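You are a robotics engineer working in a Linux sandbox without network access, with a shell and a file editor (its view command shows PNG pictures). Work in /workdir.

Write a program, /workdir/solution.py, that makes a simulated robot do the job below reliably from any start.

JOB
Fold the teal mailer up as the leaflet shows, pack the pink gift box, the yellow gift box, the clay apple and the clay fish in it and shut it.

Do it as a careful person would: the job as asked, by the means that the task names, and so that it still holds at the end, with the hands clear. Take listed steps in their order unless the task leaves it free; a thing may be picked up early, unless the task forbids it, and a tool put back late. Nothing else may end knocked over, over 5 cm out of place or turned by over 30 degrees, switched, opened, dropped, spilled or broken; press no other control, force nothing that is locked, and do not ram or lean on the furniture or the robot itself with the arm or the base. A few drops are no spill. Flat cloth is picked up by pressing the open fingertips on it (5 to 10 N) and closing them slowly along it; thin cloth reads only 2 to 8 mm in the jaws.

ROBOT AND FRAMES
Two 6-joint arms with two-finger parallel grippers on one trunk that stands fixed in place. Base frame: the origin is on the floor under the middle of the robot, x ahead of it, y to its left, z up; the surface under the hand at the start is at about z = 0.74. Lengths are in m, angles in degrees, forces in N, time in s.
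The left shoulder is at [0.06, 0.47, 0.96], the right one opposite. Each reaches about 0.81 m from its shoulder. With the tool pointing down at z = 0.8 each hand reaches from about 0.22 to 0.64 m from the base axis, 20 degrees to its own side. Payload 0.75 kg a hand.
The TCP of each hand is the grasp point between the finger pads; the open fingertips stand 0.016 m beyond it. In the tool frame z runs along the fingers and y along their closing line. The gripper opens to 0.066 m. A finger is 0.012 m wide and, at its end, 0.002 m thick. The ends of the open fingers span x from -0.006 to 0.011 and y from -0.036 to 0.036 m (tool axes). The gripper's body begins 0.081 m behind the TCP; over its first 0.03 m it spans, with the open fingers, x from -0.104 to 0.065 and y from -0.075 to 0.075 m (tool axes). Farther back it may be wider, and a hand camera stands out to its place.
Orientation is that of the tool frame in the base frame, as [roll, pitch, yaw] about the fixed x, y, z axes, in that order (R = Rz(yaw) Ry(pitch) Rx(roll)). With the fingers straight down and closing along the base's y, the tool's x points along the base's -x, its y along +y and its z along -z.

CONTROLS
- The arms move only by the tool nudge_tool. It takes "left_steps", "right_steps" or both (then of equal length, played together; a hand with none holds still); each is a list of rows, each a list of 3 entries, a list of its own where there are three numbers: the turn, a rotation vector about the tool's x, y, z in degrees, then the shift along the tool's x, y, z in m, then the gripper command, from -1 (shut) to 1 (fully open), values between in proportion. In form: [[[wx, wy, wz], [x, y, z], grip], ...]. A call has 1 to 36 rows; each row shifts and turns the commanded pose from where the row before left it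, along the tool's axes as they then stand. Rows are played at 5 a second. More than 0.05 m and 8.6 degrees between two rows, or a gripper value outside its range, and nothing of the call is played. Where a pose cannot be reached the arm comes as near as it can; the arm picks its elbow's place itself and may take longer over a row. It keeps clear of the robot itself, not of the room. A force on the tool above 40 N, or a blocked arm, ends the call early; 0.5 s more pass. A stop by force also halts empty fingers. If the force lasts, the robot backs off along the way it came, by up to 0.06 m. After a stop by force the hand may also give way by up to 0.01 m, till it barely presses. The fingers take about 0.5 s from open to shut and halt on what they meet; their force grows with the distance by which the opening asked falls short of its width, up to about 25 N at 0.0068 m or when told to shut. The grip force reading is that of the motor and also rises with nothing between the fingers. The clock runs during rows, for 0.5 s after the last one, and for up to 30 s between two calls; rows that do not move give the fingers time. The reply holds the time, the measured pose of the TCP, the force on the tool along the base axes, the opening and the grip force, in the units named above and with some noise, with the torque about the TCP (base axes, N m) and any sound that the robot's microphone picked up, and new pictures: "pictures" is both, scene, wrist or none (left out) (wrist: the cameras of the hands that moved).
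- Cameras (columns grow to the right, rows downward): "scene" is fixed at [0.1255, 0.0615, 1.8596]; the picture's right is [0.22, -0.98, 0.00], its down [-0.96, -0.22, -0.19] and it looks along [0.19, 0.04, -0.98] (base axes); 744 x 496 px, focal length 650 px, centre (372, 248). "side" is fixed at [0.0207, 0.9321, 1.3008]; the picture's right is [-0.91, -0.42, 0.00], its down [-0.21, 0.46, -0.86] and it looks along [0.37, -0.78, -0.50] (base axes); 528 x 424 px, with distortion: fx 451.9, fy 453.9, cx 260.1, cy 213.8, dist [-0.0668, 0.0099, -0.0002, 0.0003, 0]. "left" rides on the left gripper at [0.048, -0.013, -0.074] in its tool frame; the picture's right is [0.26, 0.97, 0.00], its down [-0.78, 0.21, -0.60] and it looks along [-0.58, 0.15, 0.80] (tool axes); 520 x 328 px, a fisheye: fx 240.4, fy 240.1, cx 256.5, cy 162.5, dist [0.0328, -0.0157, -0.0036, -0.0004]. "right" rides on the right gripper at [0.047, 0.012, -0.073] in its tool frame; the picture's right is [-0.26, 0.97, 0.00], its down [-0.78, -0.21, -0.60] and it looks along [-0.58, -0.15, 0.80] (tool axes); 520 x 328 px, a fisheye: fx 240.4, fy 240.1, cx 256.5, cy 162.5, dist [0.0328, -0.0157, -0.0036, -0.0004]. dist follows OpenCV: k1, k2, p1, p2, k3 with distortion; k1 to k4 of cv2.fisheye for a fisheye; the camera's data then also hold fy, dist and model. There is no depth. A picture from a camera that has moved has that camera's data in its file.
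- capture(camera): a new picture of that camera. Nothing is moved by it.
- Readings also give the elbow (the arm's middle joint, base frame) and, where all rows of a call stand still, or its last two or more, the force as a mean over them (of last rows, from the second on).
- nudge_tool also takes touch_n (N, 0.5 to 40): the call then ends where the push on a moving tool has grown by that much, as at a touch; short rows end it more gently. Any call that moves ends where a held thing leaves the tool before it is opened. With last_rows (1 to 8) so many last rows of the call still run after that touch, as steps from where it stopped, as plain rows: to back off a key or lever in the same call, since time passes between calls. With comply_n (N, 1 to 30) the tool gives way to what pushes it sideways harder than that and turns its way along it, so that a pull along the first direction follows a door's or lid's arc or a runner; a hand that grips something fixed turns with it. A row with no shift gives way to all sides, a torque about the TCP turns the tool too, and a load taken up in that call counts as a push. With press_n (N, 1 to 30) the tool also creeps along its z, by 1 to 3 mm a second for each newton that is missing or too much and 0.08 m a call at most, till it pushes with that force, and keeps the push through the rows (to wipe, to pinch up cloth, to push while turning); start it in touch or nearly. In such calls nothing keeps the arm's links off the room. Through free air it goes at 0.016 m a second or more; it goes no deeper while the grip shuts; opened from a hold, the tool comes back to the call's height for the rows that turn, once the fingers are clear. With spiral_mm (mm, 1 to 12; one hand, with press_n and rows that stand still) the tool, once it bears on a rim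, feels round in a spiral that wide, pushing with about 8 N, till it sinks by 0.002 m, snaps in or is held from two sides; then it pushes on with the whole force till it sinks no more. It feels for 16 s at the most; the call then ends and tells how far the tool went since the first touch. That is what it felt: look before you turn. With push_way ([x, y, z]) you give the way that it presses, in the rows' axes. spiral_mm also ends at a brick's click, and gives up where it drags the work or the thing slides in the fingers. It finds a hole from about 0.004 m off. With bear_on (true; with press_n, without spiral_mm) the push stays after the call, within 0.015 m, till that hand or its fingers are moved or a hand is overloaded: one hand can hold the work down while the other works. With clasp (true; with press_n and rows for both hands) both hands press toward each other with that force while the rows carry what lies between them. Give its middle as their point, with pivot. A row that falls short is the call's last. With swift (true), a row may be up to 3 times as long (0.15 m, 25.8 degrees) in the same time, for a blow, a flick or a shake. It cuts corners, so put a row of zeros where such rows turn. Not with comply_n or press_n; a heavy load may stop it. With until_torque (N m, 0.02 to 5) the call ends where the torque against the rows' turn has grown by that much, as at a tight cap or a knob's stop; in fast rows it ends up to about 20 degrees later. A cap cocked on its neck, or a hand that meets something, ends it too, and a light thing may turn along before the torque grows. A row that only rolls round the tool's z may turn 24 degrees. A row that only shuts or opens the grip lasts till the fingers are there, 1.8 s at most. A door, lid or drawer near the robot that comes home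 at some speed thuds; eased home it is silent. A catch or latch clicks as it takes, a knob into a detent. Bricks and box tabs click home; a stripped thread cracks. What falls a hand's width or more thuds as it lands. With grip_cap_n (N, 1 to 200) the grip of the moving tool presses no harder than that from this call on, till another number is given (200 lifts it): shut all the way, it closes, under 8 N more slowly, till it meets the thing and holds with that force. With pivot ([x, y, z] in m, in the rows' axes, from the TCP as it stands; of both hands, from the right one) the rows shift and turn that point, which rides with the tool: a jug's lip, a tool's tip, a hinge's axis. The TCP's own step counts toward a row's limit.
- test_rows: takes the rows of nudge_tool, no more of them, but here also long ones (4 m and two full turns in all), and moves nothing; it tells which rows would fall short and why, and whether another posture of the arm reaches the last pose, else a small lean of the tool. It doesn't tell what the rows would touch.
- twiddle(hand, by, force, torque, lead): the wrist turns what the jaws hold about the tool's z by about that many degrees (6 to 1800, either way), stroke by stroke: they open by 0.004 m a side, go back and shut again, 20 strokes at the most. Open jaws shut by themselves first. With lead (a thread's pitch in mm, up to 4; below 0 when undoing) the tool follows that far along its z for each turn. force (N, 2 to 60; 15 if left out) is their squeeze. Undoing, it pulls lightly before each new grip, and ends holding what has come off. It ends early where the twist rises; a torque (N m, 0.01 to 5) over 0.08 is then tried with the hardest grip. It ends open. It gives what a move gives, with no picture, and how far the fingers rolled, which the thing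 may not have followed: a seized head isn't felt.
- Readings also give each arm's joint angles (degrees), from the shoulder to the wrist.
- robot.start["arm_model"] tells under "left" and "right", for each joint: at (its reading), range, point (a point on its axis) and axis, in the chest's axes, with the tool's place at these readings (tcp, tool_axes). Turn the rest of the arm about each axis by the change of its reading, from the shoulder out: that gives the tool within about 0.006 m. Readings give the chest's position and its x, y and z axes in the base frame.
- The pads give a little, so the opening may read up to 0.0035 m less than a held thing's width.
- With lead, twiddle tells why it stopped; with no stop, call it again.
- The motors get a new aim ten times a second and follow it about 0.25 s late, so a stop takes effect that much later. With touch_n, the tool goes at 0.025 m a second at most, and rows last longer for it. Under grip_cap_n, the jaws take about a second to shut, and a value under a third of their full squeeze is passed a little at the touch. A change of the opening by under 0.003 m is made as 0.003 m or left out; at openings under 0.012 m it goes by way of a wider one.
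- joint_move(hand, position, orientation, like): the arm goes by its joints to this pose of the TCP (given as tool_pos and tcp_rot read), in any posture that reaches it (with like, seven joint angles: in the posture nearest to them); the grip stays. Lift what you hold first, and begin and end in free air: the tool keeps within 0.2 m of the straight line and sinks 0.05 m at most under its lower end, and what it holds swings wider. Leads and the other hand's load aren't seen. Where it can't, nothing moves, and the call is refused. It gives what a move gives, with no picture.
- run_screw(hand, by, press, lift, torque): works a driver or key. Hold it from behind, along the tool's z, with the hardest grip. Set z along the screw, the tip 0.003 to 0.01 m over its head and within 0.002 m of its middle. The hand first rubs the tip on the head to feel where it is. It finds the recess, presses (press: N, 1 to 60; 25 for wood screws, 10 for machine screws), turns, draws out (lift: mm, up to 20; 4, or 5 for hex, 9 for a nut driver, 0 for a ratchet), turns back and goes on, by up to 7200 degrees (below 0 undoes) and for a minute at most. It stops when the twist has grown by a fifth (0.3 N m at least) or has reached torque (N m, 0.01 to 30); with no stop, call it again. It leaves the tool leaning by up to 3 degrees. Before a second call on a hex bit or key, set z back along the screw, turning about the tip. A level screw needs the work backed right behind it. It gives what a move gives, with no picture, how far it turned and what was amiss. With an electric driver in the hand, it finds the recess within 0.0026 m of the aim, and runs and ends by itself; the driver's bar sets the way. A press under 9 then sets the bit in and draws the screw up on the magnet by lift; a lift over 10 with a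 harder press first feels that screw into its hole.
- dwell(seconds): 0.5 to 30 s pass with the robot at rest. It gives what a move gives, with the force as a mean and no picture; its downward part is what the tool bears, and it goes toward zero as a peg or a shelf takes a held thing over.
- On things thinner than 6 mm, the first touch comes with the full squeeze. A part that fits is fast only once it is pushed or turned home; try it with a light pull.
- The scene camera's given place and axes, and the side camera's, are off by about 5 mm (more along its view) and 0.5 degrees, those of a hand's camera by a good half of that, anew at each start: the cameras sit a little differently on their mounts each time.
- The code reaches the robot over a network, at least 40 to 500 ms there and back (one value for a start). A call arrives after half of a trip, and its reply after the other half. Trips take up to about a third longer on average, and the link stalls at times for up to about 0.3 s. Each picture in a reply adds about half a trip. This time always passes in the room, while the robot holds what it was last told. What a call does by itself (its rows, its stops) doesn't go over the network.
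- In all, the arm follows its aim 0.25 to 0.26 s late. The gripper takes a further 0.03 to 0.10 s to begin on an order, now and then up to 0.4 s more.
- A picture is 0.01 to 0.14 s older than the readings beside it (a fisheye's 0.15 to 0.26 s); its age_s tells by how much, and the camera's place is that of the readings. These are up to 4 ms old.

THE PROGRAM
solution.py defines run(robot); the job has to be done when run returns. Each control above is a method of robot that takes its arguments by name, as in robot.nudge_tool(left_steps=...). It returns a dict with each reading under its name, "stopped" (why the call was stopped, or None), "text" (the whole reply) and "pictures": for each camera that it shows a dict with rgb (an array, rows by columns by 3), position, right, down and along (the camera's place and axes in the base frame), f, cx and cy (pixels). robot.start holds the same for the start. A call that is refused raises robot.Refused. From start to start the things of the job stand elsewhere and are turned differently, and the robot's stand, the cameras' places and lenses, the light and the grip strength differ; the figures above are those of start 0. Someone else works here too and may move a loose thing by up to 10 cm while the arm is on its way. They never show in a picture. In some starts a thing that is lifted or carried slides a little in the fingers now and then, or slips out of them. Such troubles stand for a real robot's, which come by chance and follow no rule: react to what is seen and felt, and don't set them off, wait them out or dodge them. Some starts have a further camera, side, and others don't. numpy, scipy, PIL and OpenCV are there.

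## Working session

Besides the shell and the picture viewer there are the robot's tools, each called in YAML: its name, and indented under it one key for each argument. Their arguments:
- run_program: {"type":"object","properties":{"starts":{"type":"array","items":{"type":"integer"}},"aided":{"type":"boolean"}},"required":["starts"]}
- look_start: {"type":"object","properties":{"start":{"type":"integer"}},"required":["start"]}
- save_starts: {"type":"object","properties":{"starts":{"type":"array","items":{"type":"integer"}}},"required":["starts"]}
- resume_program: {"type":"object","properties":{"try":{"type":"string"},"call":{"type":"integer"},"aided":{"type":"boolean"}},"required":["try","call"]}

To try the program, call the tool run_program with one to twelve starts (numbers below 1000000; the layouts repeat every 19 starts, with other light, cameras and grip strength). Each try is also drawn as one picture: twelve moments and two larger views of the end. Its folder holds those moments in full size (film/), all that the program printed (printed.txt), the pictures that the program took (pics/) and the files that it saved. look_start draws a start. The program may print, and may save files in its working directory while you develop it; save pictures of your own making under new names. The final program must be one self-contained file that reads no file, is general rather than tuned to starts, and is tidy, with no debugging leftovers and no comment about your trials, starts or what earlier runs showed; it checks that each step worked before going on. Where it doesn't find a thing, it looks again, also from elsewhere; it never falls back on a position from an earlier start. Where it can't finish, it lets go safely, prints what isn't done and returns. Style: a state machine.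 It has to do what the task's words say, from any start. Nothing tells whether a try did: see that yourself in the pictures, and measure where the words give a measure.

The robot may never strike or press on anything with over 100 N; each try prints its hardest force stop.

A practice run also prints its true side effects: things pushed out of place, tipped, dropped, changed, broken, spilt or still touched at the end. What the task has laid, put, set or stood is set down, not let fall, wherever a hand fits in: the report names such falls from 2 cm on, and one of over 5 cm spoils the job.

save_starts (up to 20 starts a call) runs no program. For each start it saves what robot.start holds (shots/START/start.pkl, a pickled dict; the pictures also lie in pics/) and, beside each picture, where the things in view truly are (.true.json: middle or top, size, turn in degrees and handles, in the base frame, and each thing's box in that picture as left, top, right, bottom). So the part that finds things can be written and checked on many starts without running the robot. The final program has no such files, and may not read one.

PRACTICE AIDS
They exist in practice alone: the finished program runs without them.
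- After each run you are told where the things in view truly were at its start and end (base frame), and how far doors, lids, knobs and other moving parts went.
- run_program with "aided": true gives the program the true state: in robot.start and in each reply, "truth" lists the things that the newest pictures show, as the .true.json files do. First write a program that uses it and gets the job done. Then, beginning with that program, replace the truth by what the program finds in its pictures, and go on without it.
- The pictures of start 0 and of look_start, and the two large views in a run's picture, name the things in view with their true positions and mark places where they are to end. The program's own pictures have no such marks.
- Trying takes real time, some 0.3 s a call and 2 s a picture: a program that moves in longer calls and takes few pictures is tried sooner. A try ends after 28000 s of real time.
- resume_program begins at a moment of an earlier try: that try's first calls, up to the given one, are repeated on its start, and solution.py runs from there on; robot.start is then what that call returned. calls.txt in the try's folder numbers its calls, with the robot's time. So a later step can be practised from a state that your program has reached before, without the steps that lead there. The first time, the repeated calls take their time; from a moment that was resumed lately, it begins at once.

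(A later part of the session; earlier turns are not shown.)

```bash
cd /workdir && wc -l src/*.py && cat src/a_geometry.py src/b_motion.py
```

```text
  162 src/a_geometry.py
  222 src/b_motion.py
  246 src/c_seeing.py
  150 src/c_watching.py
  198 src/d_carrying.py
  336 src/e_folding.py
  131 src/f_closing.py
  124 src/g_job.py
 1569 total
"""Folds the teal mailer, packs four things into it and shuts it.

Lengths are in mm, angles in degrees unless said otherwise, forces in N. The mailer's frame lies on the
table under the middle of its base: u runs along the long side to the right, v toward the lid, z up.
"""
import re
from collections import Counter, namedtuple
from contextlib import suppress

import cv2
import numpy as np
from scipy.spatial.transform import Rotation

TABLE = 740.0
UP = np.array([0.0, 0.0, 1.0])


class Trouble(Exception):
    """A step did not work and cannot be put right."""


class Stopped(Exception):
    """A move was cut short."""


# ---------------------------------------------------------------- geometry

def vec(*values):
    return np.array(values, float)


def unit(v):
    return np.asarray(v, float) / np.linalg.norm(v)


def cosd(angle):
    return np.cos(np.radians(angle))


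def sind(angle):
    return np.sin(np.radians(angle))


def wrap(angle, period=360.0):
    return (angle + period / 2) % period - period / 2


def heading(angle):
    return vec(cosd(angle), sind(angle), 0)


def bearing(v):
    return float(np.degrees(np.arctan2(v[1], v[0])))


def turn(rotation_vector):
    """The matrix of a rotation vector given in degrees."""
    return cv2.Rodrigues(np.radians(np.asarray(rotation_vector, float)))[0]


def turn_vector(matrix):
    return Rotation.from_matrix(matrix).as_rotvec(degrees=True)


def to_front(angle):
    """Tips a hand over toward the front of the mailer, or turns the back wall up."""
    return turn([angle, 0, 0])


def about_y(angle):
    return turn([0, angle, 0])


def about_z(angle):
    return turn([0, 0, angle])


class Frame:
    """A rigid placement: calling it takes local points to the outer frame."""

    def __init__(self, origin=(0, 0, 0), axes=np.eye(3)):
        self.origin, self.axes = np.array(origin, float), np.array(axes, float)

    @classmethod
    def on_table(cls, x, y, yaw):
        return cls((x, y, TABLE), about_z(yaw))

    @property
    def yaw(self):
        return bearing(self.axes[:, 0])

    def __call__(self, points):
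        return np.asarray(points, float) @ self.axes.T + self.origin

    def local(self, points):
        return (np.asarray(points, float) - self.origin) @ self.axes

    def __matmul__(self, inner):
        return Frame(self(inner.origin), self.axes @ inner.axes)

    def inverse(self):
        return Frame(self.local([0, 0, 0]), self.axes.T)


# ---------------------------------------------------------------- the mailer

BOARD = 3.0
WALL_HINGE, LID_HINGE, TUCK_HINGE = 59.0, 118.2, 233.2
EAR_HINGE, WING_HINGE = 90.0, 82.0
OUTER_HINGE, TOP_HINGE, INNER_HINGE, INNER_END, TAB_END = 93.2, 152.2, 159.1, 215.7, 218.8
EAR_END = 144.0
SIDES = {1: "right", -1: "left"}
ENDS = {-1: "front", 1: "back"}

Panel = namedtuple("Panel", "parent hinge outward outline")


def mailer_panels():
    """The panels of the flat blank, parents first: each turns up about a line through `hinge`."""
    def both_ways(half):
        return half + [(-u, v) for u, v in reversed(half)]

    def panel(parent, hinge, outward, outline, su=1, sv=1):
        flip = vec(su, sv, 1)
        points = np.array([(u, v, BOARD / 2) for u, v in outline]) * flip
        if cv2.contourArea(points[:, :2].astype(np.float32), oriented=True) < 0:
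            points = points[::-1]
        return Panel(parent, vec(*hinge, BOARD / 2) * flip, vec(*outward, 0) * flip, points)

    panels = {"base": panel(None, (0, 0), (0, 0), both_ways([(OUTER_HINGE, -WALL_HINGE), (OUTER_HINGE, WALL_HINGE)]))}
    for end, name in ENDS.items():
        top = 117.5 if end < 0 else LID_HINGE
        panels[name] = panel("base", (0, WALL_HINGE), (0, 1), both_ways([(90, WALL_HINGE), (90, top)]), sv=end)
    panels["lid"] = panel("back", (0, LID_HINGE), (0, 1), both_ways([(82.5, LID_HINGE), (82.5, TUCK_HINGE)]))
    panels["tuck"] = panel("lid", (0, TUCK_HINGE), (0, 1),
                           both_ways([(77, TUCK_HINGE), (77, 266), (75, 275), (67, 283.5), (57, 285.8)]))
    for s, side in SIDES.items():
        for end, name in ENDS.items():
            panels[f"{side} {name} ear"] = panel(name, (EAR_HINGE, 0), (1, 0), [
                (90, 62), (EAR_END, 64), (EAR_END, 99.5), (120, 113.5), (90, 116)], s, end)
        panels[f"{side} outer"] = panel("base", (OUTER_HINGE, 0), (1, 0), [
            (OUTER_HINGE, -60), (TOP_HINGE, -60), (TOP_HINGE, 60), (OUTER_HINGE, 60)], s)
        panels[f"{side} top"] = panel(f"{side} outer", (TOP_HINGE, 0), (1, 0), [
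            (TOP_HINGE, -56), (INNER_HINGE, -56), (INNER_HINGE, 56), (TOP_HINGE, 56)], s)
        panels[f"{side} inner"] = panel(f"{side} top", (INNER_HINGE, 0), (1, 0), [
            (INNER_HINGE, -56), (INNER_END, -53), (INNER_END, 53), (INNER_HINGE, 56)], s)
        panels[f"{side} wing"] = panel("lid", (WING_HINGE, 0), (1, 0), [
            (82, 121), (102, 129.7), (114, 140.6), (124, 155.4), (132, 169.6), (132, 208.6), (82, 225.7)], s)
    return panels


PANELS = mailer_panels()


def panel_frames(folds):
    """For each panel, the placement that takes its flat coordinates to the mailer's frame."""
    frames = {"base": Frame()}
    for name, panel in PANELS.items():
        if panel.parent:
            axes = turn(np.cross(panel.outward, UP) * folds.get(name, 0.0))
            frames[name] = frames[panel.parent] @ Frame(panel.hinge - axes @ panel.hinge, axes)
    return frames
# ---------------------------------------------------------------- arms

TIP = vec(2.5, 0, 16)                    # the middle of the fingertips, from the TCP
FULL_OPENING = 66.0
OPEN, SHUT = 1.0, -1.0
JOINTS = [0, 1, 3, 4, 5, 6]              # the readings that belong to real joints
PLAY = vec(0.07, 0.8, 0.33, 0.35, 0.35, 0.22)       # how far friction holds a joint behind its aim
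SAG = vec(0, 0.3, 0.05, 0, 0.12, 0.1)               # how far a joint rests from its aim
STIFFNESS = vec(72, 270, 260, 90, 150, 10) * 1000   # N mm per radian
NEUTRAL = vec(0, 0, 0, 0, 90, 0)                    # of two wrist postures, the one nearer to this is taken

Way = namedtuple("Way", "tip axes grip push", defaults=(None, None, None, None))
Way.__doc__ = "A pose of the fingertips, a grip and the force to press with; None keeps what was."


def opening(width):
    return 2 * width / FULL_OPENING - 1


def tool(camera_side, lean=0.0, toward=0.0):
    """Tool axes: fingers down, the big camera block toward `camera_side`, then leaned to point `toward`."""
    x = -heading(camera_side)
    return turn(np.cross(heading(toward), UP) * lean) @ np.column_stack([x, np.cross(-UP, x), -UP])


class Arm:
    """One arm: its kinematics, what its readings are off by, and what it was last told."""

    def __init__(self, side, start):
        self.side, self.name = side, SIDES[side]
        model = start["arm_model"][self.name]
        points = np.array(model["point"])[JOINTS] * 1000 + np.array(start["chest position"]) * 1000
        self.shoulder = points[1].round(0)
        self.upper_arm, self.forearm, self.hand = vec(60, 0, 300), 300.0, 200.0
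        self.range = np.array(model["range"], float)[JOINTS]
        self.offsets, self.shift = np.zeros(6), np.zeros(3)
        self.grip, self.push = OPEN, np.zeros(3)
        self.read(start)
        self.relax()
        self.command = self.reading

    def chain(self, q):
        """The TCP's frame, and a point on and the direction of each joint's axis."""
        s = self.side
        waist = about_z(s * q[0])
        upper = waist @ about_y(q[1])
        fore = upper @ about_y(q[2])
        rolled = fore @ about_z(s * q[3])
        axes = rolled @ about_y(q[4]) @ about_z(s * q[5])
        elbow = self.shoulder + upper @ self.upper_arm
        wrist = elbow + fore[:, 2] * self.forearm
        points = np.array([self.shoulder, self.shoulder, elbow, wrist, wrist, wrist])
        lines = np.array([s * UP, waist[:, 1], waist[:, 1], s * fore[:, 2], rolled[:, 1], s * axes[:, 2]])
        return Frame(wrist + axes[:, 2] * self.hand, axes), points, lines

    def tip_at(self, q):
        return Frame(self.shift) @ self.chain(q)[0] @ Frame(TIP)

    def solve(self, tcp, near):
        """The joint angles nearest to `near` that give this TCP frame, ranges aside; None if it is too far."""
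        reach = tcp.origin - tcp.axes[:, 2] * self.hand - self.shoulder
        span, upper = np.linalg.norm(reach), np.linalg.norm(self.upper_arm)
        if span >= upper + self.forearm:
            return None
        slope = bearing([reach[2], np.hypot(*reach[:2])])
        bends = [np.degrees(np.arccos((a * a + span * span - b * b) / (2 * a * span)))
                 for a, b in ((upper, self.forearm), (self.forearm, upper))]
        q1 = slope - bends[0] - bearing(self.upper_arm[::-2])
        q2 = slope + bends[1] - q1
        w = (about_z(bearing(reach)) @ about_y(q1 + q2)).T @ tcp.axes
        roll, spin = self.side * bearing(w[:, 2]), self.side * bearing([-w[2, 0], w[2, 1]])
        pitch = np.degrees(np.arccos(np.clip(w[2, 2], -1, 1)))
        options = [vec(self.side * bearing(reach), q1, q2, wrap(roll + k), sign * pitch, wrap(spin + k))
                   for k, sign in ((0, 1), (180, -1))]
        return min(options, key=lambda q: np.abs(q - near)[3:5].sum())

    def joints_for(self, tip, axes, near):
        """The true joint angles for a pose of the fingertips; None if the arm cannot take it."""
        q = self.solve(Frame(tip - axes @ TIP - self.shift, axes), near)
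        if q is None or np.any(np.abs(q - self.offsets - self.range.mean(1)) > np.ptp(self.range, axis=1) / 2 - 1.5):
            return None
        return q

    def at_height(self, q, height):
        """These joint angles, changed so that the fingertips have a height, if a small change does that."""
        tips = self.tip_at(q)
        level = self.joints_for(vec(*tips.origin[:2], height), tips.axes, q)
        return level if level is not None and np.abs(level - q).max() < 20 else q

    def read(self, reply):
        axes = Rotation.from_euler("xyz", reply[self.name + "_tcp_rot"], degrees=True).as_matrix()
        self.reading = Frame(np.array(reply[self.name + "_tool_pos"]) * 1000, axes)
        self.joints = np.array(reply[self.name + "_joint angles"])[JOINTS]
        if abs(self.joints[4]) > 10:
            finer = self.solve(self.reading, self.joints)
            if finer is not None and np.abs(finer - self.joints).max() < 1:
                self.joints = finer
        self.force = np.array(reply[self.name + "_force"])
        self.width = reply[self.name + "_grip_width"] * 1000

    def relax(self):
        """Lets the next move begin from where the arm stands, without a push."""
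        self.aim, self.push = self.joints + self.offsets, np.zeros(3)

    @property
    def pose(self):
        """Where the fingertips truly are."""
        return self.tip_at(self.joints + self.offsets)

    @property
    def goal(self):
        """Where the fingertips are meant to be."""
        return self.tip_at(self.aim)

    def command_for(self, q, moving, push):
        """The TCP frame to ask for so that the soft joints come to `q` and the tips press with `push`."""
        tcp, points, lines = self.chain(q)
        give = np.degrees(np.cross(lines, tcp(TIP) - points) @ push / STIFFNESS)
        asked = np.clip(q - self.offsets - SAG + PLAY * moving + give, self.range[:, 0] + 0.2, self.range[:, 1] - 0.2)
        return self.chain(asked)[0]


class Hands:
    """Moves both arms along fingertip paths and takes the pictures."""

    def __init__(self, robot):
        self.robot = robot
        self.arms = {side: Arm(side, robot.start) for side in SIDES}
        self.reply, self.clicks, self.adrift = robot.start, 0, False

    def take(self, reply):
        self.reply = reply
        self.clicks += str(reply.get("heard")).count("click")
        for arm in self.arms.values():
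            arm.read(reply)

    def trace(self, frame, ways, step=30.0, swing=7.0, by_joints=False):
        """Rows of (joint angles, grip, push) for each side, the ways of both sides played together."""
        rows = {side: [(self.arms[side].aim, self.arms[side].grip, self.arms[side].push)] for side in ways}
        for i in range(max(map(len, ways.values()))):
            legs, count = {}, 1
            for side, path in ways.items():
                arm, way = self.arms[side], path[i] if i < len(path) else Way()
                q, grip, push = rows[side][-1]
                start = arm.tip_at(q)
                end = Frame(start.origin if way.tip is None else frame(way.tip),
                            start.axes if way.axes is None else frame.axes @ way.axes)
                twist = turn_vector(start.axes.T @ end.axes)
                last = arm.joints_for(end.origin, end.axes, NEUTRAL if by_joints else q)
                if last is None:
                    raise Stopped(f"the {arm.name} hand cannot reach {end.origin.round()}")
                angle = np.abs(last - q)[3:].sum() if by_joints else np.linalg.norm(twist)
                count = max(count, int(np.ceil(max(np.linalg.norm(end.origin - start.origin) / step, angle / swing))))
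                legs[side] = (q, last, start, end, twist, grip, grip if way.grip is None else way.grip,
                              push, push if way.push is None else frame.axes @ way.push)
            for side, (q, last, start, end, twist, grip0, grip1, push0, push1) in legs.items():
                for t in np.arange(1, count + 1) / count:
                    tip = start.origin + (end.origin - start.origin) * t
                    arm = self.arms[side]
                    now = arm.at_height(q + (last - q) * t, tip[2]) if by_joints else \
                        arm.joints_for(tip, start.axes @ turn(twist * t), rows[side][-1][0])
                    if now is None or np.abs(now - rows[side][-1][0]).max() > 60:
                        raise Stopped(f"the {arm.name} hand cannot pass {tip.round()}")
                    rows[side].append((now, grip0 + (grip1 - grip0) * t, push0 + (push1 - push0) * t))
        return rows

    def move(self, frame, ways, step=30.0, swing=7.0, by_joints=False, **options):
        """Plays paths given in `frame` as {side: [Way, ...]}; returns whether they ran to their end."""
        rows = self.trace(frame, ways, step, swing, by_joints)
        commands = {}
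        for side, path in rows.items():
            arm, moving = self.arms[side], np.zeros(6)
            commands[side] = []
            for (before, _, _), (q, grip, push) in zip(path, path[1:] + path[-1:]):
                moving = np.clip(moving + (q - before) / 0.15, -1, 1)
                commands[side].append((arm.command_for(q, moving, push), grip))
            commands[side].append((arm.command_for(q, 0, push), grip))
            arm.aim, arm.grip, arm.push = path[-1]
        return self.play(commands, **options)

    def play(self, commands, **options):
        """Sends TCP frames as rows, split where a row would be too long and into calls of 36 rows."""
        steps = {side: [] for side in commands}
        poses = {side: [self.arms[side].command] for side in commands}
        for targets in zip(*commands.values()):
            legs = {side: (poses[side][-1], frame, turn_vector(poses[side][-1].axes.T @ frame.axes), grip)
                    for side, (frame, grip) in zip(commands, targets)}
            parts = 1 + int(max(max(np.linalg.norm(b.origin - a.origin) / 48, np.linalg.norm(twist) / 8.3)
                                for a, b, twist, _ in legs.values()))
            for side, (a, b, twist, grip) in legs.items():
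                for _ in range(parts):
                    shift = (b.origin - a.origin) @ poses[side][-1].axes / parts
                    steps[side].append([(twist / parts).tolist(), (shift / 1000).tolist(), float(grip)])
                    poses[side].append(poses[side][-1] @ Frame(shift, turn(twist / parts)))
        for first in range(0, len(next(iter(steps.values()))), 36):
            rows = {SIDES[side] + "_steps": path[first:first + 36] for side, path in steps.items()}
            self.take(self.robot.nudge_tool(**rows, **options))
            short = re.search(r"out of reach\D*(\d+)", self.reply["text"])
            for side, path in poses.items():
                self.arms[side].command = path[min(first + (int(short[1]) if short else 36), len(path) - 1)]
            if self.reply["stopped"]:
                for arm in self.arms.values():
                    arm.command = arm.reading
            if self.reply["stopped"] or short:
                self.adrift = True
                for side in commands:
                    self.arms[side].relax()
                return False
        return True

    def realign(self):
        """Rows count from a commanded pose that a stop leaves uncertain; a joint move sets it to the reading."""
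        for arm in self.arms.values():
            self.take(self.robot.joint_move(
                hand=arm.name, position=(arm.command.origin / 1000).tolist(),
                orientation=Rotation.from_matrix(arm.command.axes).as_euler("xyz", degrees=True).tolist(),
                like=list(self.reply[arm.name + "_joint angles"])))
            arm.command = arm.reading
        self.adrift = False

    def wait(self, seconds):
        self.take(self.robot.dwell(seconds=seconds))
```

```bash
cd /workdir && cat src/c_seeing.py src/c_watching.py
```

```text
# ---------------------------------------------------------------- pictures

BEIGE = vec(215, 205, 170)               # each picture's colours are scaled so that the table has this one
THING_HEIGHT = 19.0

Thing = namedtuple("Thing", "hue width length square")
Thing.__doc__ = "Bounds on the logs of green over red and of blue over green, the size, and whether it is a box."
THINGS = {
    "pink gift box": Thing(((-0.55, -0.16), (-0.12, 0.2)), 42, 52, True),
    "yellow gift box": Thing(((-0.32, 0.0), (-3, -0.5)), 42, 52, True),
    "clay fish": Thing(((0.13, 1.0), (0.06, 0.6)), 29, 48, False),
    "clay apple": Thing(((-3, -0.48), (-0.45, 0.2)), 38, 41, False),
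}
Sighting = namedtuple("Sighting", "place heading")


def table_grid(centre, reach, cell, height=0.0):
    """Points on a level plane: x grows with the row and y with the column."""
    x, y = np.meshgrid(*(np.arange(-r, r + 0.1, cell) + c for c, r in zip(centre, reach)), indexing="ij")
    return np.stack([x, y, np.full_like(x, TABLE + height)], -1)


def edge_samples(spacing=7.0):
    """Points along all panels' edges, in flat coordinates: the points, the edges' directions and the panels."""
    rows = []
    for number, panel in enumerate(PANELS.values()):
        for a, b in zip(panel.outline, np.roll(panel.outline, -1, 0)):
            count = int(np.ceil(np.linalg.norm(b - a) / spacing))
            rows += [(a + (b - a) * k / count, unit(b - a), number, k > 0) for k in range(count)]
    return tuple(np.array(column) for column in zip(*rows))


EDGE_POINTS, EDGE_WAYS, EDGE_PANELS, NO_CORNER = edge_samples()


class Shape:
    """The mailer at some place and with some folds."""

    def __init__(self, mailer, folds):
        self.mailer, self.folds = mailer, folds
        frames = [mailer @ frame for frame in panel_frames(folds).values()]
        self.origins, self.axes = np.array([f.origin for f in frames]), np.array([f.axes for f in frames])

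    def __call__(self, points, panels=EDGE_PANELS):
        return np.einsum("nij,nj->ni", self.axes[panels], points) + self.origins[panels]

    def changed(self, change):
        """A copy with amounts added to x, y and yaw, and to folds by their names."""
        x, y = self.mailer.origin[:2] + [change.get("x", 0), change.get("y", 0)]
        return Shape(Frame.on_table(x, y, self.mailer.yaw + change.get("yaw", 0)),
                     {name: self.folds.get(name, 0.0) + change.get(name, 0) for name in PANELS})


class View:
    """A picture with its lens, its camera's place in the base frame, and what its pixels show."""

    def __init__(self, picture):
        self.given = self.pose = Frame(np.array(picture["position"]) * 1000, Rotation.from_matrix(
            np.column_stack([picture["right"], picture["down"], picture["along"]])).as_matrix())
        self.focal, self.centre = vec(picture["f"], picture.get("fy", picture["f"])), vec(picture["cx"], picture["cy"])
        self.lens = picture["dist"] if picture.get("model") == "fisheye" else None
        rgb = cv2.GaussianBlur(picture["rgb"].astype(np.float32), (0, 0), 0.8)
        colours = self.sample(rgb, table_grid((420, 0), (150, 480), 6)).reshape(-1, 3)
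        red, green, blue = colours.T
        colours = colours[(red > 70) & (green > 0.7 * red) & (green < 1.25 * red) & (blue > 0.55 * green)]
        if len(colours):
            rgb *= BEIGE / np.median(colours[colours[:, 0] > 0.8 * np.median(colours[:, 0])], 0)
        self.red = rgb[..., 0]
        self.hue = np.diff(np.log(rgb + 6), axis=2)
        self.teal = self.shows(((0.36, 3), (-0.25, 0.08)))
        self.dark = (rgb.max(2) < 88) & ~self.teal
        self.table = self.shows(((-0.16, 0.08), (-0.34, -0.08))) & ~self.dark
        self.evidence = self.teal - 1.0 * ((self.red > 80) & ~self.teal)

    def shows(self, bounds):
        low, high = np.transpose(bounds)
        return np.all((self.hue > low) & (self.hue < high), axis=2)

    def project(self, points, pose=None):
        """The columns and rows at which points show; whole numbers are the middles of pixels."""
        p = (pose or self.pose).local(points)
        across = np.hypot(p[..., 0], p[..., 1]) + 1e-9
        if self.lens is None:
            radius = across / np.maximum(p[..., 2], 1)
        else:
            angle = np.minimum(np.arctan2(across, p[..., 2]), 1.35)
            radius = angle * np.polyval([*self.lens[::-1], 1], angle ** 2)
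        return p[..., :2] * (radius / across)[..., None] * self.focal + self.centre - 0.5

    def sample(self, image, points):
        """The values that an image of this view has at a grid of points."""
        return self.pick(image, self.project(points))

    @staticmethod
    def pick(image, pixels):
        return cv2.remap(image.astype(np.float32), pixels.astype(np.float32), None, cv2.INTER_LINEAR)

    def draw(self, shape):
        """The pixels that a shape would cover."""
        mask = np.zeros(self.red.shape, np.uint8)
        pixels = np.round(self.project(shape(EDGE_POINTS)) * 8).astype(np.int32)
        for outline in np.split(pixels, np.flatnonzero(np.diff(EDGE_PANELS)) + 1):
            cv2.fillPoly(mask, [outline], 1, shift=3)
        return mask

    def score(self, shape):
        """How many more teal pixels than other bright ones the shape covers, as an area in mm2."""
        scale = np.linalg.norm(self.pose.origin - shape.mailer.origin) / self.focal[0]
        return cv2.sumElems(cv2.copyTo(self.evidence, self.draw(shape)))[0] * scale ** 2

    def misfit(self, shape):
        """The share of the shape's pixels that are not teal, plus that of teal ones which stick out of it."""
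        mask = self.draw(shape)
        inner, outer = cv2.erode(mask, np.ones((5, 5))) > 0, cv2.dilate(mask, np.ones((5, 5))) > 0
        blobs = cv2.connectedComponents(self.teal.astype(np.uint8))[1]
        joined = np.isin(blobs, blobs[inner & self.teal])
        wrong = np.sum(inner & self.table) + np.sum(joined & ~outer)
        return wrong / max(np.sum(inner & self.teal), 1)

    def marks(self, shape, reach):
        """Pairs points of the shape's outline with the nearest edges from teal to bright in the picture.

        Gives the points and their panels, and the edges' pixels and normals.
        """
        middle = self.project(shape(EDGE_POINTS))
        along = self.project(shape(EDGE_POINTS + EDGE_WAYS)) - middle
        normals = along[:, ::-1] * (1, -1) / (np.linalg.norm(along, axis=1)[:, None] + 1e-9)
        covered = self.pick(self.draw(shape), middle[:, None] + normals[:, None] * vec(-2.2, 2.2)[:, None]) > 0.5
        normals[covered[:, 1]] *= -1
        face = np.sign(np.sum((self.project(shape(EDGE_POINTS + UP)) - middle) * normals, 1))
        points = EDGE_POINTS + face[:, None] * UP * BOARD / 2
        keep = (covered[:, 0] != covered[:, 1]) & NO_CORNER
        points, panels, normals = points[keep], EDGE_PANELS[keep], normals[keep]
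        if not len(points):
            return points, panels, normals, normals
        steps = np.arange(-reach - 3, reach + 3.1, 0.5)
        start = self.project(shape(points, panels))
        lines = start[:, None] + normals[:, None] * steps[:, None]
        teal, red = self.pick(self.teal, lines), self.pick(self.red, lines)
        valid = (teal[:, :-12] > 0.5) & (teal[:, 12:] < 0.5) & (red[:, 12:] > np.maximum(red[:, :-12] + 35, 80))
        strength = valid * (red[:, 8:-4] - red[:, 4:-8]) / (1 + (steps[6:-6] / reach) ** 2)
        around = strength.argmax(1)[:, None] + np.arange(13)
        rise = np.maximum(np.diff(np.take_along_axis(red, around, 1)), 0) ** 2 + 1e-9
        pixels = start + normals * (np.sum(rise * (steps[around[:, 1:]] - 0.25), 1) / rise.sum(1))[:, None]
        found = strength.max(1) > 10
        return points[found], panels[found], pixels[found], normals[found]

    def spot(self, name, centre=(430, 0), reach=(250, 590), level=0.0, cell=2.0):
        """Finds one of the things around a place, on a level; gives its middle and the way of its length."""
        thing = THINGS[name]
        colour = self.shows(thing.hue) & ~self.dark
        heights = (1, THING_HEIGHT - 1) if thing.square else (7, 12)
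        grids = [table_grid(centre, reach, cell, level + height) for height in heights]
        low, high = (self.sample(colour, grid) > 0.5 for grid in grids)
        plain = self.sample(self.table | self.teal, grids[0]) > 0.5
        hidden = self.sample(1 - self.dark, grids[0]) < 0.5
        count, blobs, stats, _ = cv2.connectedComponentsWithStats(
            cv2.morphologyEx((low | high).astype(np.uint8), cv2.MORPH_CLOSE, disc(4 / cell)))
        found = []
        for blob in 1 + np.flatnonzero(stats[1:, cv2.CC_STAT_AREA] * cell ** 2 > 350):
            seen = hull(low & (blobs == blob)), hull(high & (blobs == blob))
            footprint, whole = seen[0] & seen[1], seen[0] | seen[1]
            points = grids[0][footprint > 0][:, :2]
            area = thing.width * thing.length * (1 if thing.square else 0.75)
            fullness = len(points) * cell ** 2 / area
            rim = cv2.dilate(whole, disc(9 / cell)) > cv2.dilate(whole, disc(3 / cell))
            if not 0.55 < fullness < 1.45 or np.mean(plain[rim]) < 0.55 or np.mean(high[footprint > 0]) < 0.4:
                continue
            middle, sides, angle = cv2.minAreaRect(points.astype(np.float32))
            way = angle + 90 * (sides[1] > sides[0])
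            if not thing.square:
                middle, way = points.mean(0), bearing(np.linalg.eigh(np.cov(points.T))[1][:, 1])
            found.append((abs(fullness - 1) + np.mean(hidden[rim]), Sighting(vec(*middle, TABLE + level), way)))
        return min(found, key=lambda pair: pair[0])[1] if found else None


def disc(radius):
    return cv2.getStructuringElement(cv2.MORPH_ELLIPSE, (2 * int(round(radius)) + 1,) * 2)


def hull(mask):
    filled = np.zeros(mask.shape, np.uint8)
    if mask.any():
        cv2.fillConvexPoly(filled, cv2.convexHull(cv2.findNonZero(mask.astype(np.uint8))), 1)
    return filled


def search(view, shape, turns, reach):
    """The best of all places within `reach` for the shape, turned by each of `turns`."""
    for _ in range(2):
        grid = table_grid(shape.mailer.origin[:2], (330 + reach,) * 2, 5.0)
        evidence, margin, options = view.sample(view.evidence, grid), int(reach / 5), []
        for yaw in turns:
            pattern = view.sample(view.draw(shape.changed({"yaw": yaw})), grid[margin:-margin, margin:-margin])
            _, score, _, (column, row) = cv2.minMaxLoc(cv2.matchTemplate(evidence, pattern, cv2.TM_CCORR))
            options.append((score, 5 * (row - margin), 5 * (column - margin), yaw))
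        shape = shape.changed(dict(zip(("x", "y", "yaw"), max(options)[1:])))
        turns, reach = range(-4, 5, 2), 30
    return shape


def fit_edges(views, arrange, spreads, reaches):
    """Adjusts unknowns, each expected within its spread of zero, until the outlines lie on the pictures' edges.

    `arrange` turns the unknowns into the shape and the cameras' poses. Gives the unknowns, and the share of the
    outline's points that fit well.
    """
    def misses(values):
        shape, poses = arrange(values * spreads)
        return np.concatenate([np.sum((view.project(shape(points, panels), pose) - pixels) * normals, 1)
                               for view, pose, (points, panels, pixels, normals) in zip(views, poses, marks)])

    values, identity = np.zeros(len(spreads)), np.eye(len(spreads))
    for reach in reaches:
        shape, poses = arrange(values * spreads)
        for view, pose in zip(views, poses):
            view.pose = pose
        marks = [view.marks(shape, reach) for view in views]
        left = misses(values)
        slopes = np.column_stack([(misses(values + row / 50) - left) * 50 for row in identity])
        for _ in range(8):
            weighted = slopes.T * 0.25 / (max(reach / 5, 0.7) ** 2 + left ** 2)
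            step = -np.linalg.solve(weighted @ slopes + identity, weighted @ left + values)
            values, left = values + step, left + slopes @ step
    return values * spreads, np.sum(np.abs(left) < 1.5) / max(len(left), 30)


def follow(views, shape, loose, ranges):
    """Finds the shape again: folds in `ranges` may lie anywhere in theirs, those in `loose` near their values."""
    def best(name, changes):
        scores = [sum(view.score(shape.changed({name: change})) for view in views) - 2 * abs(change)
                  for change in changes]
        return shape.changed({name: changes[int(np.argmax(scores))]})

    for stride in (8, 4):
        for name, (low, high) in ranges.items():
            shape = best(name, np.r_[0, np.arange(low, high + 1, stride) - shape.folds.get(name, 0)])
        for name, size in (("x", 0.5), ("y", 0.5), ("yaw", 0.25)):
            shape = best(name, np.arange(-4, 5) * stride * size)
    spreads = {"x": 6, "y": 6, "yaw": 3, **loose, **dict.fromkeys(ranges, 8)}
    poses = [view.pose for view in views]
    values, _ = fit_edges(views, lambda v: (shape.changed(dict(zip(spreads, v))), poses),
                             np.array(list(spreads.values()), float), (12, 8, 5, 3, 3))
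    return shape.changed(dict(zip(spreads, values)))


# ---------------------------------------------------------------- looking

AHEAD = Frame.on_table(0, 0, -90)        # the axes of a mailer that squarely faces the robot
ASIDE = vec(240, -20, 130)               # where a hand can turn freely beside the mailer
NO_PUSH = np.zeros(3)
WATCHING = Way(vec(240, -30, 180), about_z(8) @ tool(90, 48, 180), OPEN, NO_PUSH)
BEHIND = Way(vec(235, 85, 150), about_z(34) @ tool(90, 55, 180), OPEN, NO_PUSH)
ABOVE = Way(vec(230, -30, 225), about_z(15) @ tool(90, 70, 180), OPEN, NO_PUSH)
GAUGING = [Way(vec(200, -10, 230), tool(180, 22, 180)), Way(vec(250, 0, 110), tool(180, 52, 180)),
           Way(vec(160, 40, 120), tool(235, 10, 225)), Way(vec(160, -40, 140), tool(140, 4, 140)),
           Way(vec(140, -60, 110), tool(70, 16, 140)), BEHIND, WATCHING]
LOOKOUTS = [Way(vec(480, 310, 240), tool(90), OPEN, NO_PUSH), Way(vec(330, 400, 260), tool(90, 15, 90), OPEN, NO_PUSH),
            Way(vec(170, 330, 290), tool(90, 15, 90), OPEN, NO_PUSH)]
CAMERAS = {"right": 1, "left": -1, "scene": None}
SCENE_ERRORS = vec(5, 5, 10, 0.5, 0.5, 0.5)                                 # likely sizes, as true_pose takes them
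ARM_ERRORS = vec(3, 3, 6, 0.3, 0.3, 0.3, 0.7, 0.7, 0.7, 4, 2, 4, 3, 3, 2)
LOOSE = {"front": 2, "back": 3, "lid": 3, "tuck": 2, "left wing": 2, "right wing": 2}


def mirrored(way, side):
    """A way that is written for the right side of the mailer, for that side or the left one."""
    flip = vec(side, 1, 1)
    return Way(None if way.tip is None else way.tip * flip,
               None if way.axes is None else way.axes * flip[:, None] * vec(1, side, 1),
               way.grip, None if way.push is None else way.push * flip)


def true_pose(view, errors):
    """Where a camera truly was, given the errors of its mount and, on a hand, of the arm's joints and base."""
    pose = view.given @ Frame(errors[:3], turn(errors[3:6]))
    if view.arm is None:
        return pose
    true, read = view.arm.chain(view.joints + errors[6:12])[0], view.arm.chain(view.joints)[0]
    return Frame(errors[12:]) @ true @ read.inverse() @ pose


class Watcher(Hands):
    """Keeps track of the mailer's place and folds, and of what the arms' and cameras' data are off by."""

    def __init__(self, robot):
        super().__init__(robot)
        self.errors = dict.fromkeys(CAMERAS, np.zeros(len(ARM_ERRORS)))
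        self.shape, self.things, self.latched, self.packed = None, {}, set(), set()

    @property
    def mailer(self):
        return self.shape.mailer

    @property
    def folds(self):
        return {name: self.shape.folds.get(name, 0.0) for name in PANELS}

    @property
    def stance(self):
        """A place near the mailer's, square to the robot, which both hands can look at."""
        x, y, _ = self.mailer.origin
        return Frame.on_table(np.clip(x, 350, 390), np.clip(y * 0.7, -110, 110), -90)

    def assume(self, folds):
        self.shape = Shape(self.mailer, {**self.folds, **folds})

    def go(self, frame, ways, **options):
        if not self.move(frame, ways, **options):
            raise Stopped(self.reply["stopped"] or "a pose was out of reach")

    def both(self, frame, ways, **options):
        """Moves the hands as each other's mirror image."""
        self.go(frame, {side: [mirrored(way, side) for way in ways] for side in SIDES}, **options)

    def view(self, camera):
        view = View(self.robot.capture(camera=camera)["pictures"][camera])
        view.camera, view.arm = camera, self.arms.get(CAMERAS[camera])
        view.joints = view.arm and view.arm.joints
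        view.pose = true_pose(view, self.errors[camera])
        return view

    def calibrate(self, views):
        """Finds what the arms and cameras are off by from views of the flat blank; tells how well they fit."""
        def split(values):
            parts = np.split(values, np.cumsum([3, len(ARM_ERRORS), len(ARM_ERRORS)]))
            return self.shape.changed(dict(zip(("x", "y", "yaw"), parts[0]))), dict(zip(CAMERAS, parts[1:]))

        def arrange(values):
            shape, errors = split(values)
            return shape, [true_pose(view, errors[view.camera]) for view in views]

        spreads = np.r_[15, 15, 2, ARM_ERRORS, ARM_ERRORS, SCENE_ERRORS]
        values, good = fit_edges(views, arrange, spreads, (36, 26, 18, 12, 8, 5, 3, 3))
        self.shape, self.errors = split(values)
        for arm in self.arms.values():
            _, offsets, arm.shift = np.split(self.errors[arm.name], [6, 12])
            arm.aim, arm.offsets = arm.aim + offsets - arm.offsets, offsets
        return good

    def gauge(self):
        """Takes pictures of the flat blank from many poses of the hands, and calibrates by them."""
        views = []
        for way in GAUGING:
            self.both(self.stance, [way], by_joints=True)
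            views += [self.view("right"), self.view("left")]
        views.append(self.view("scene"))
        self.shape = search(views[-1], self.shape, range(-30, 31, 6), 120)
        return self.calibrate(views)

    def locate(self, views, expected=None):
        """Finds the mailer again in views, of which the scene camera's is the last.

        `expected` gives, for the folds that have been worked, the least, the likely and the largest angle.
        """
        ranges = {name: (low, high) for name, (low, _, high) in (expected or {}).items()}
        self.assume({name: likely for name, (_, likely, _) in (expected or {}).items()})
        shape = follow(views, self.shape, LOOSE, ranges)
        if views[-1].misfit(shape) > 0.06:
            moved = follow(views, search(views[-1], shape, range(-60, 61, 6), 140), LOOSE, ranges)
            shape = min((shape, moved), key=views[-1].misfit)
        self.shape = shape

    def look(self, expected=None):
        """Looks at the mailer from both sides and from the top; after a fold, from further places that show it."""
        views = []
        for way in [ABOVE] * ("tuck" in (expected or ())) + [BEHIND] * bool(expected) + [WATCHING]:
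            self.both(self.stance, [way], by_joints=True)
            if self.adrift:
                self.realign()
            views += [self.view("right"), self.view("left")]
        views.append(self.view("scene"))
        self.locate(views, expected)
        return views

    def found(self, name, at):
        """Notes where a thing was seen, if it was: on the table, or within the walls of the finished mailer."""
        if at and len(self.latched) == 2 and np.all(np.abs(self.mailer.local(at.place)[:2]) < (75, 48)):
            self.packed.add(name)
        elif at:
            self.things[name] = at
        return bool(at)

    def seek(self, names):
        """Looks all over the table for things, from further places while one of them is missing."""
        for way in LOOKOUTS:
            self.both(AHEAD, [way], by_joints=True)
            for camera, side in reversed(CAMERAS.items()):
                view = self.view(camera)
                area = ((480, 0), (280, 590)) if side is None else ((450, view.pose.origin[1]), (250, 240))
                names = [name for name in names if not self.found(name, view.spot(name, *area))]
                if not names:
                    return
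        raise Trouble(f"the {names[0]} is nowhere to be seen")
```

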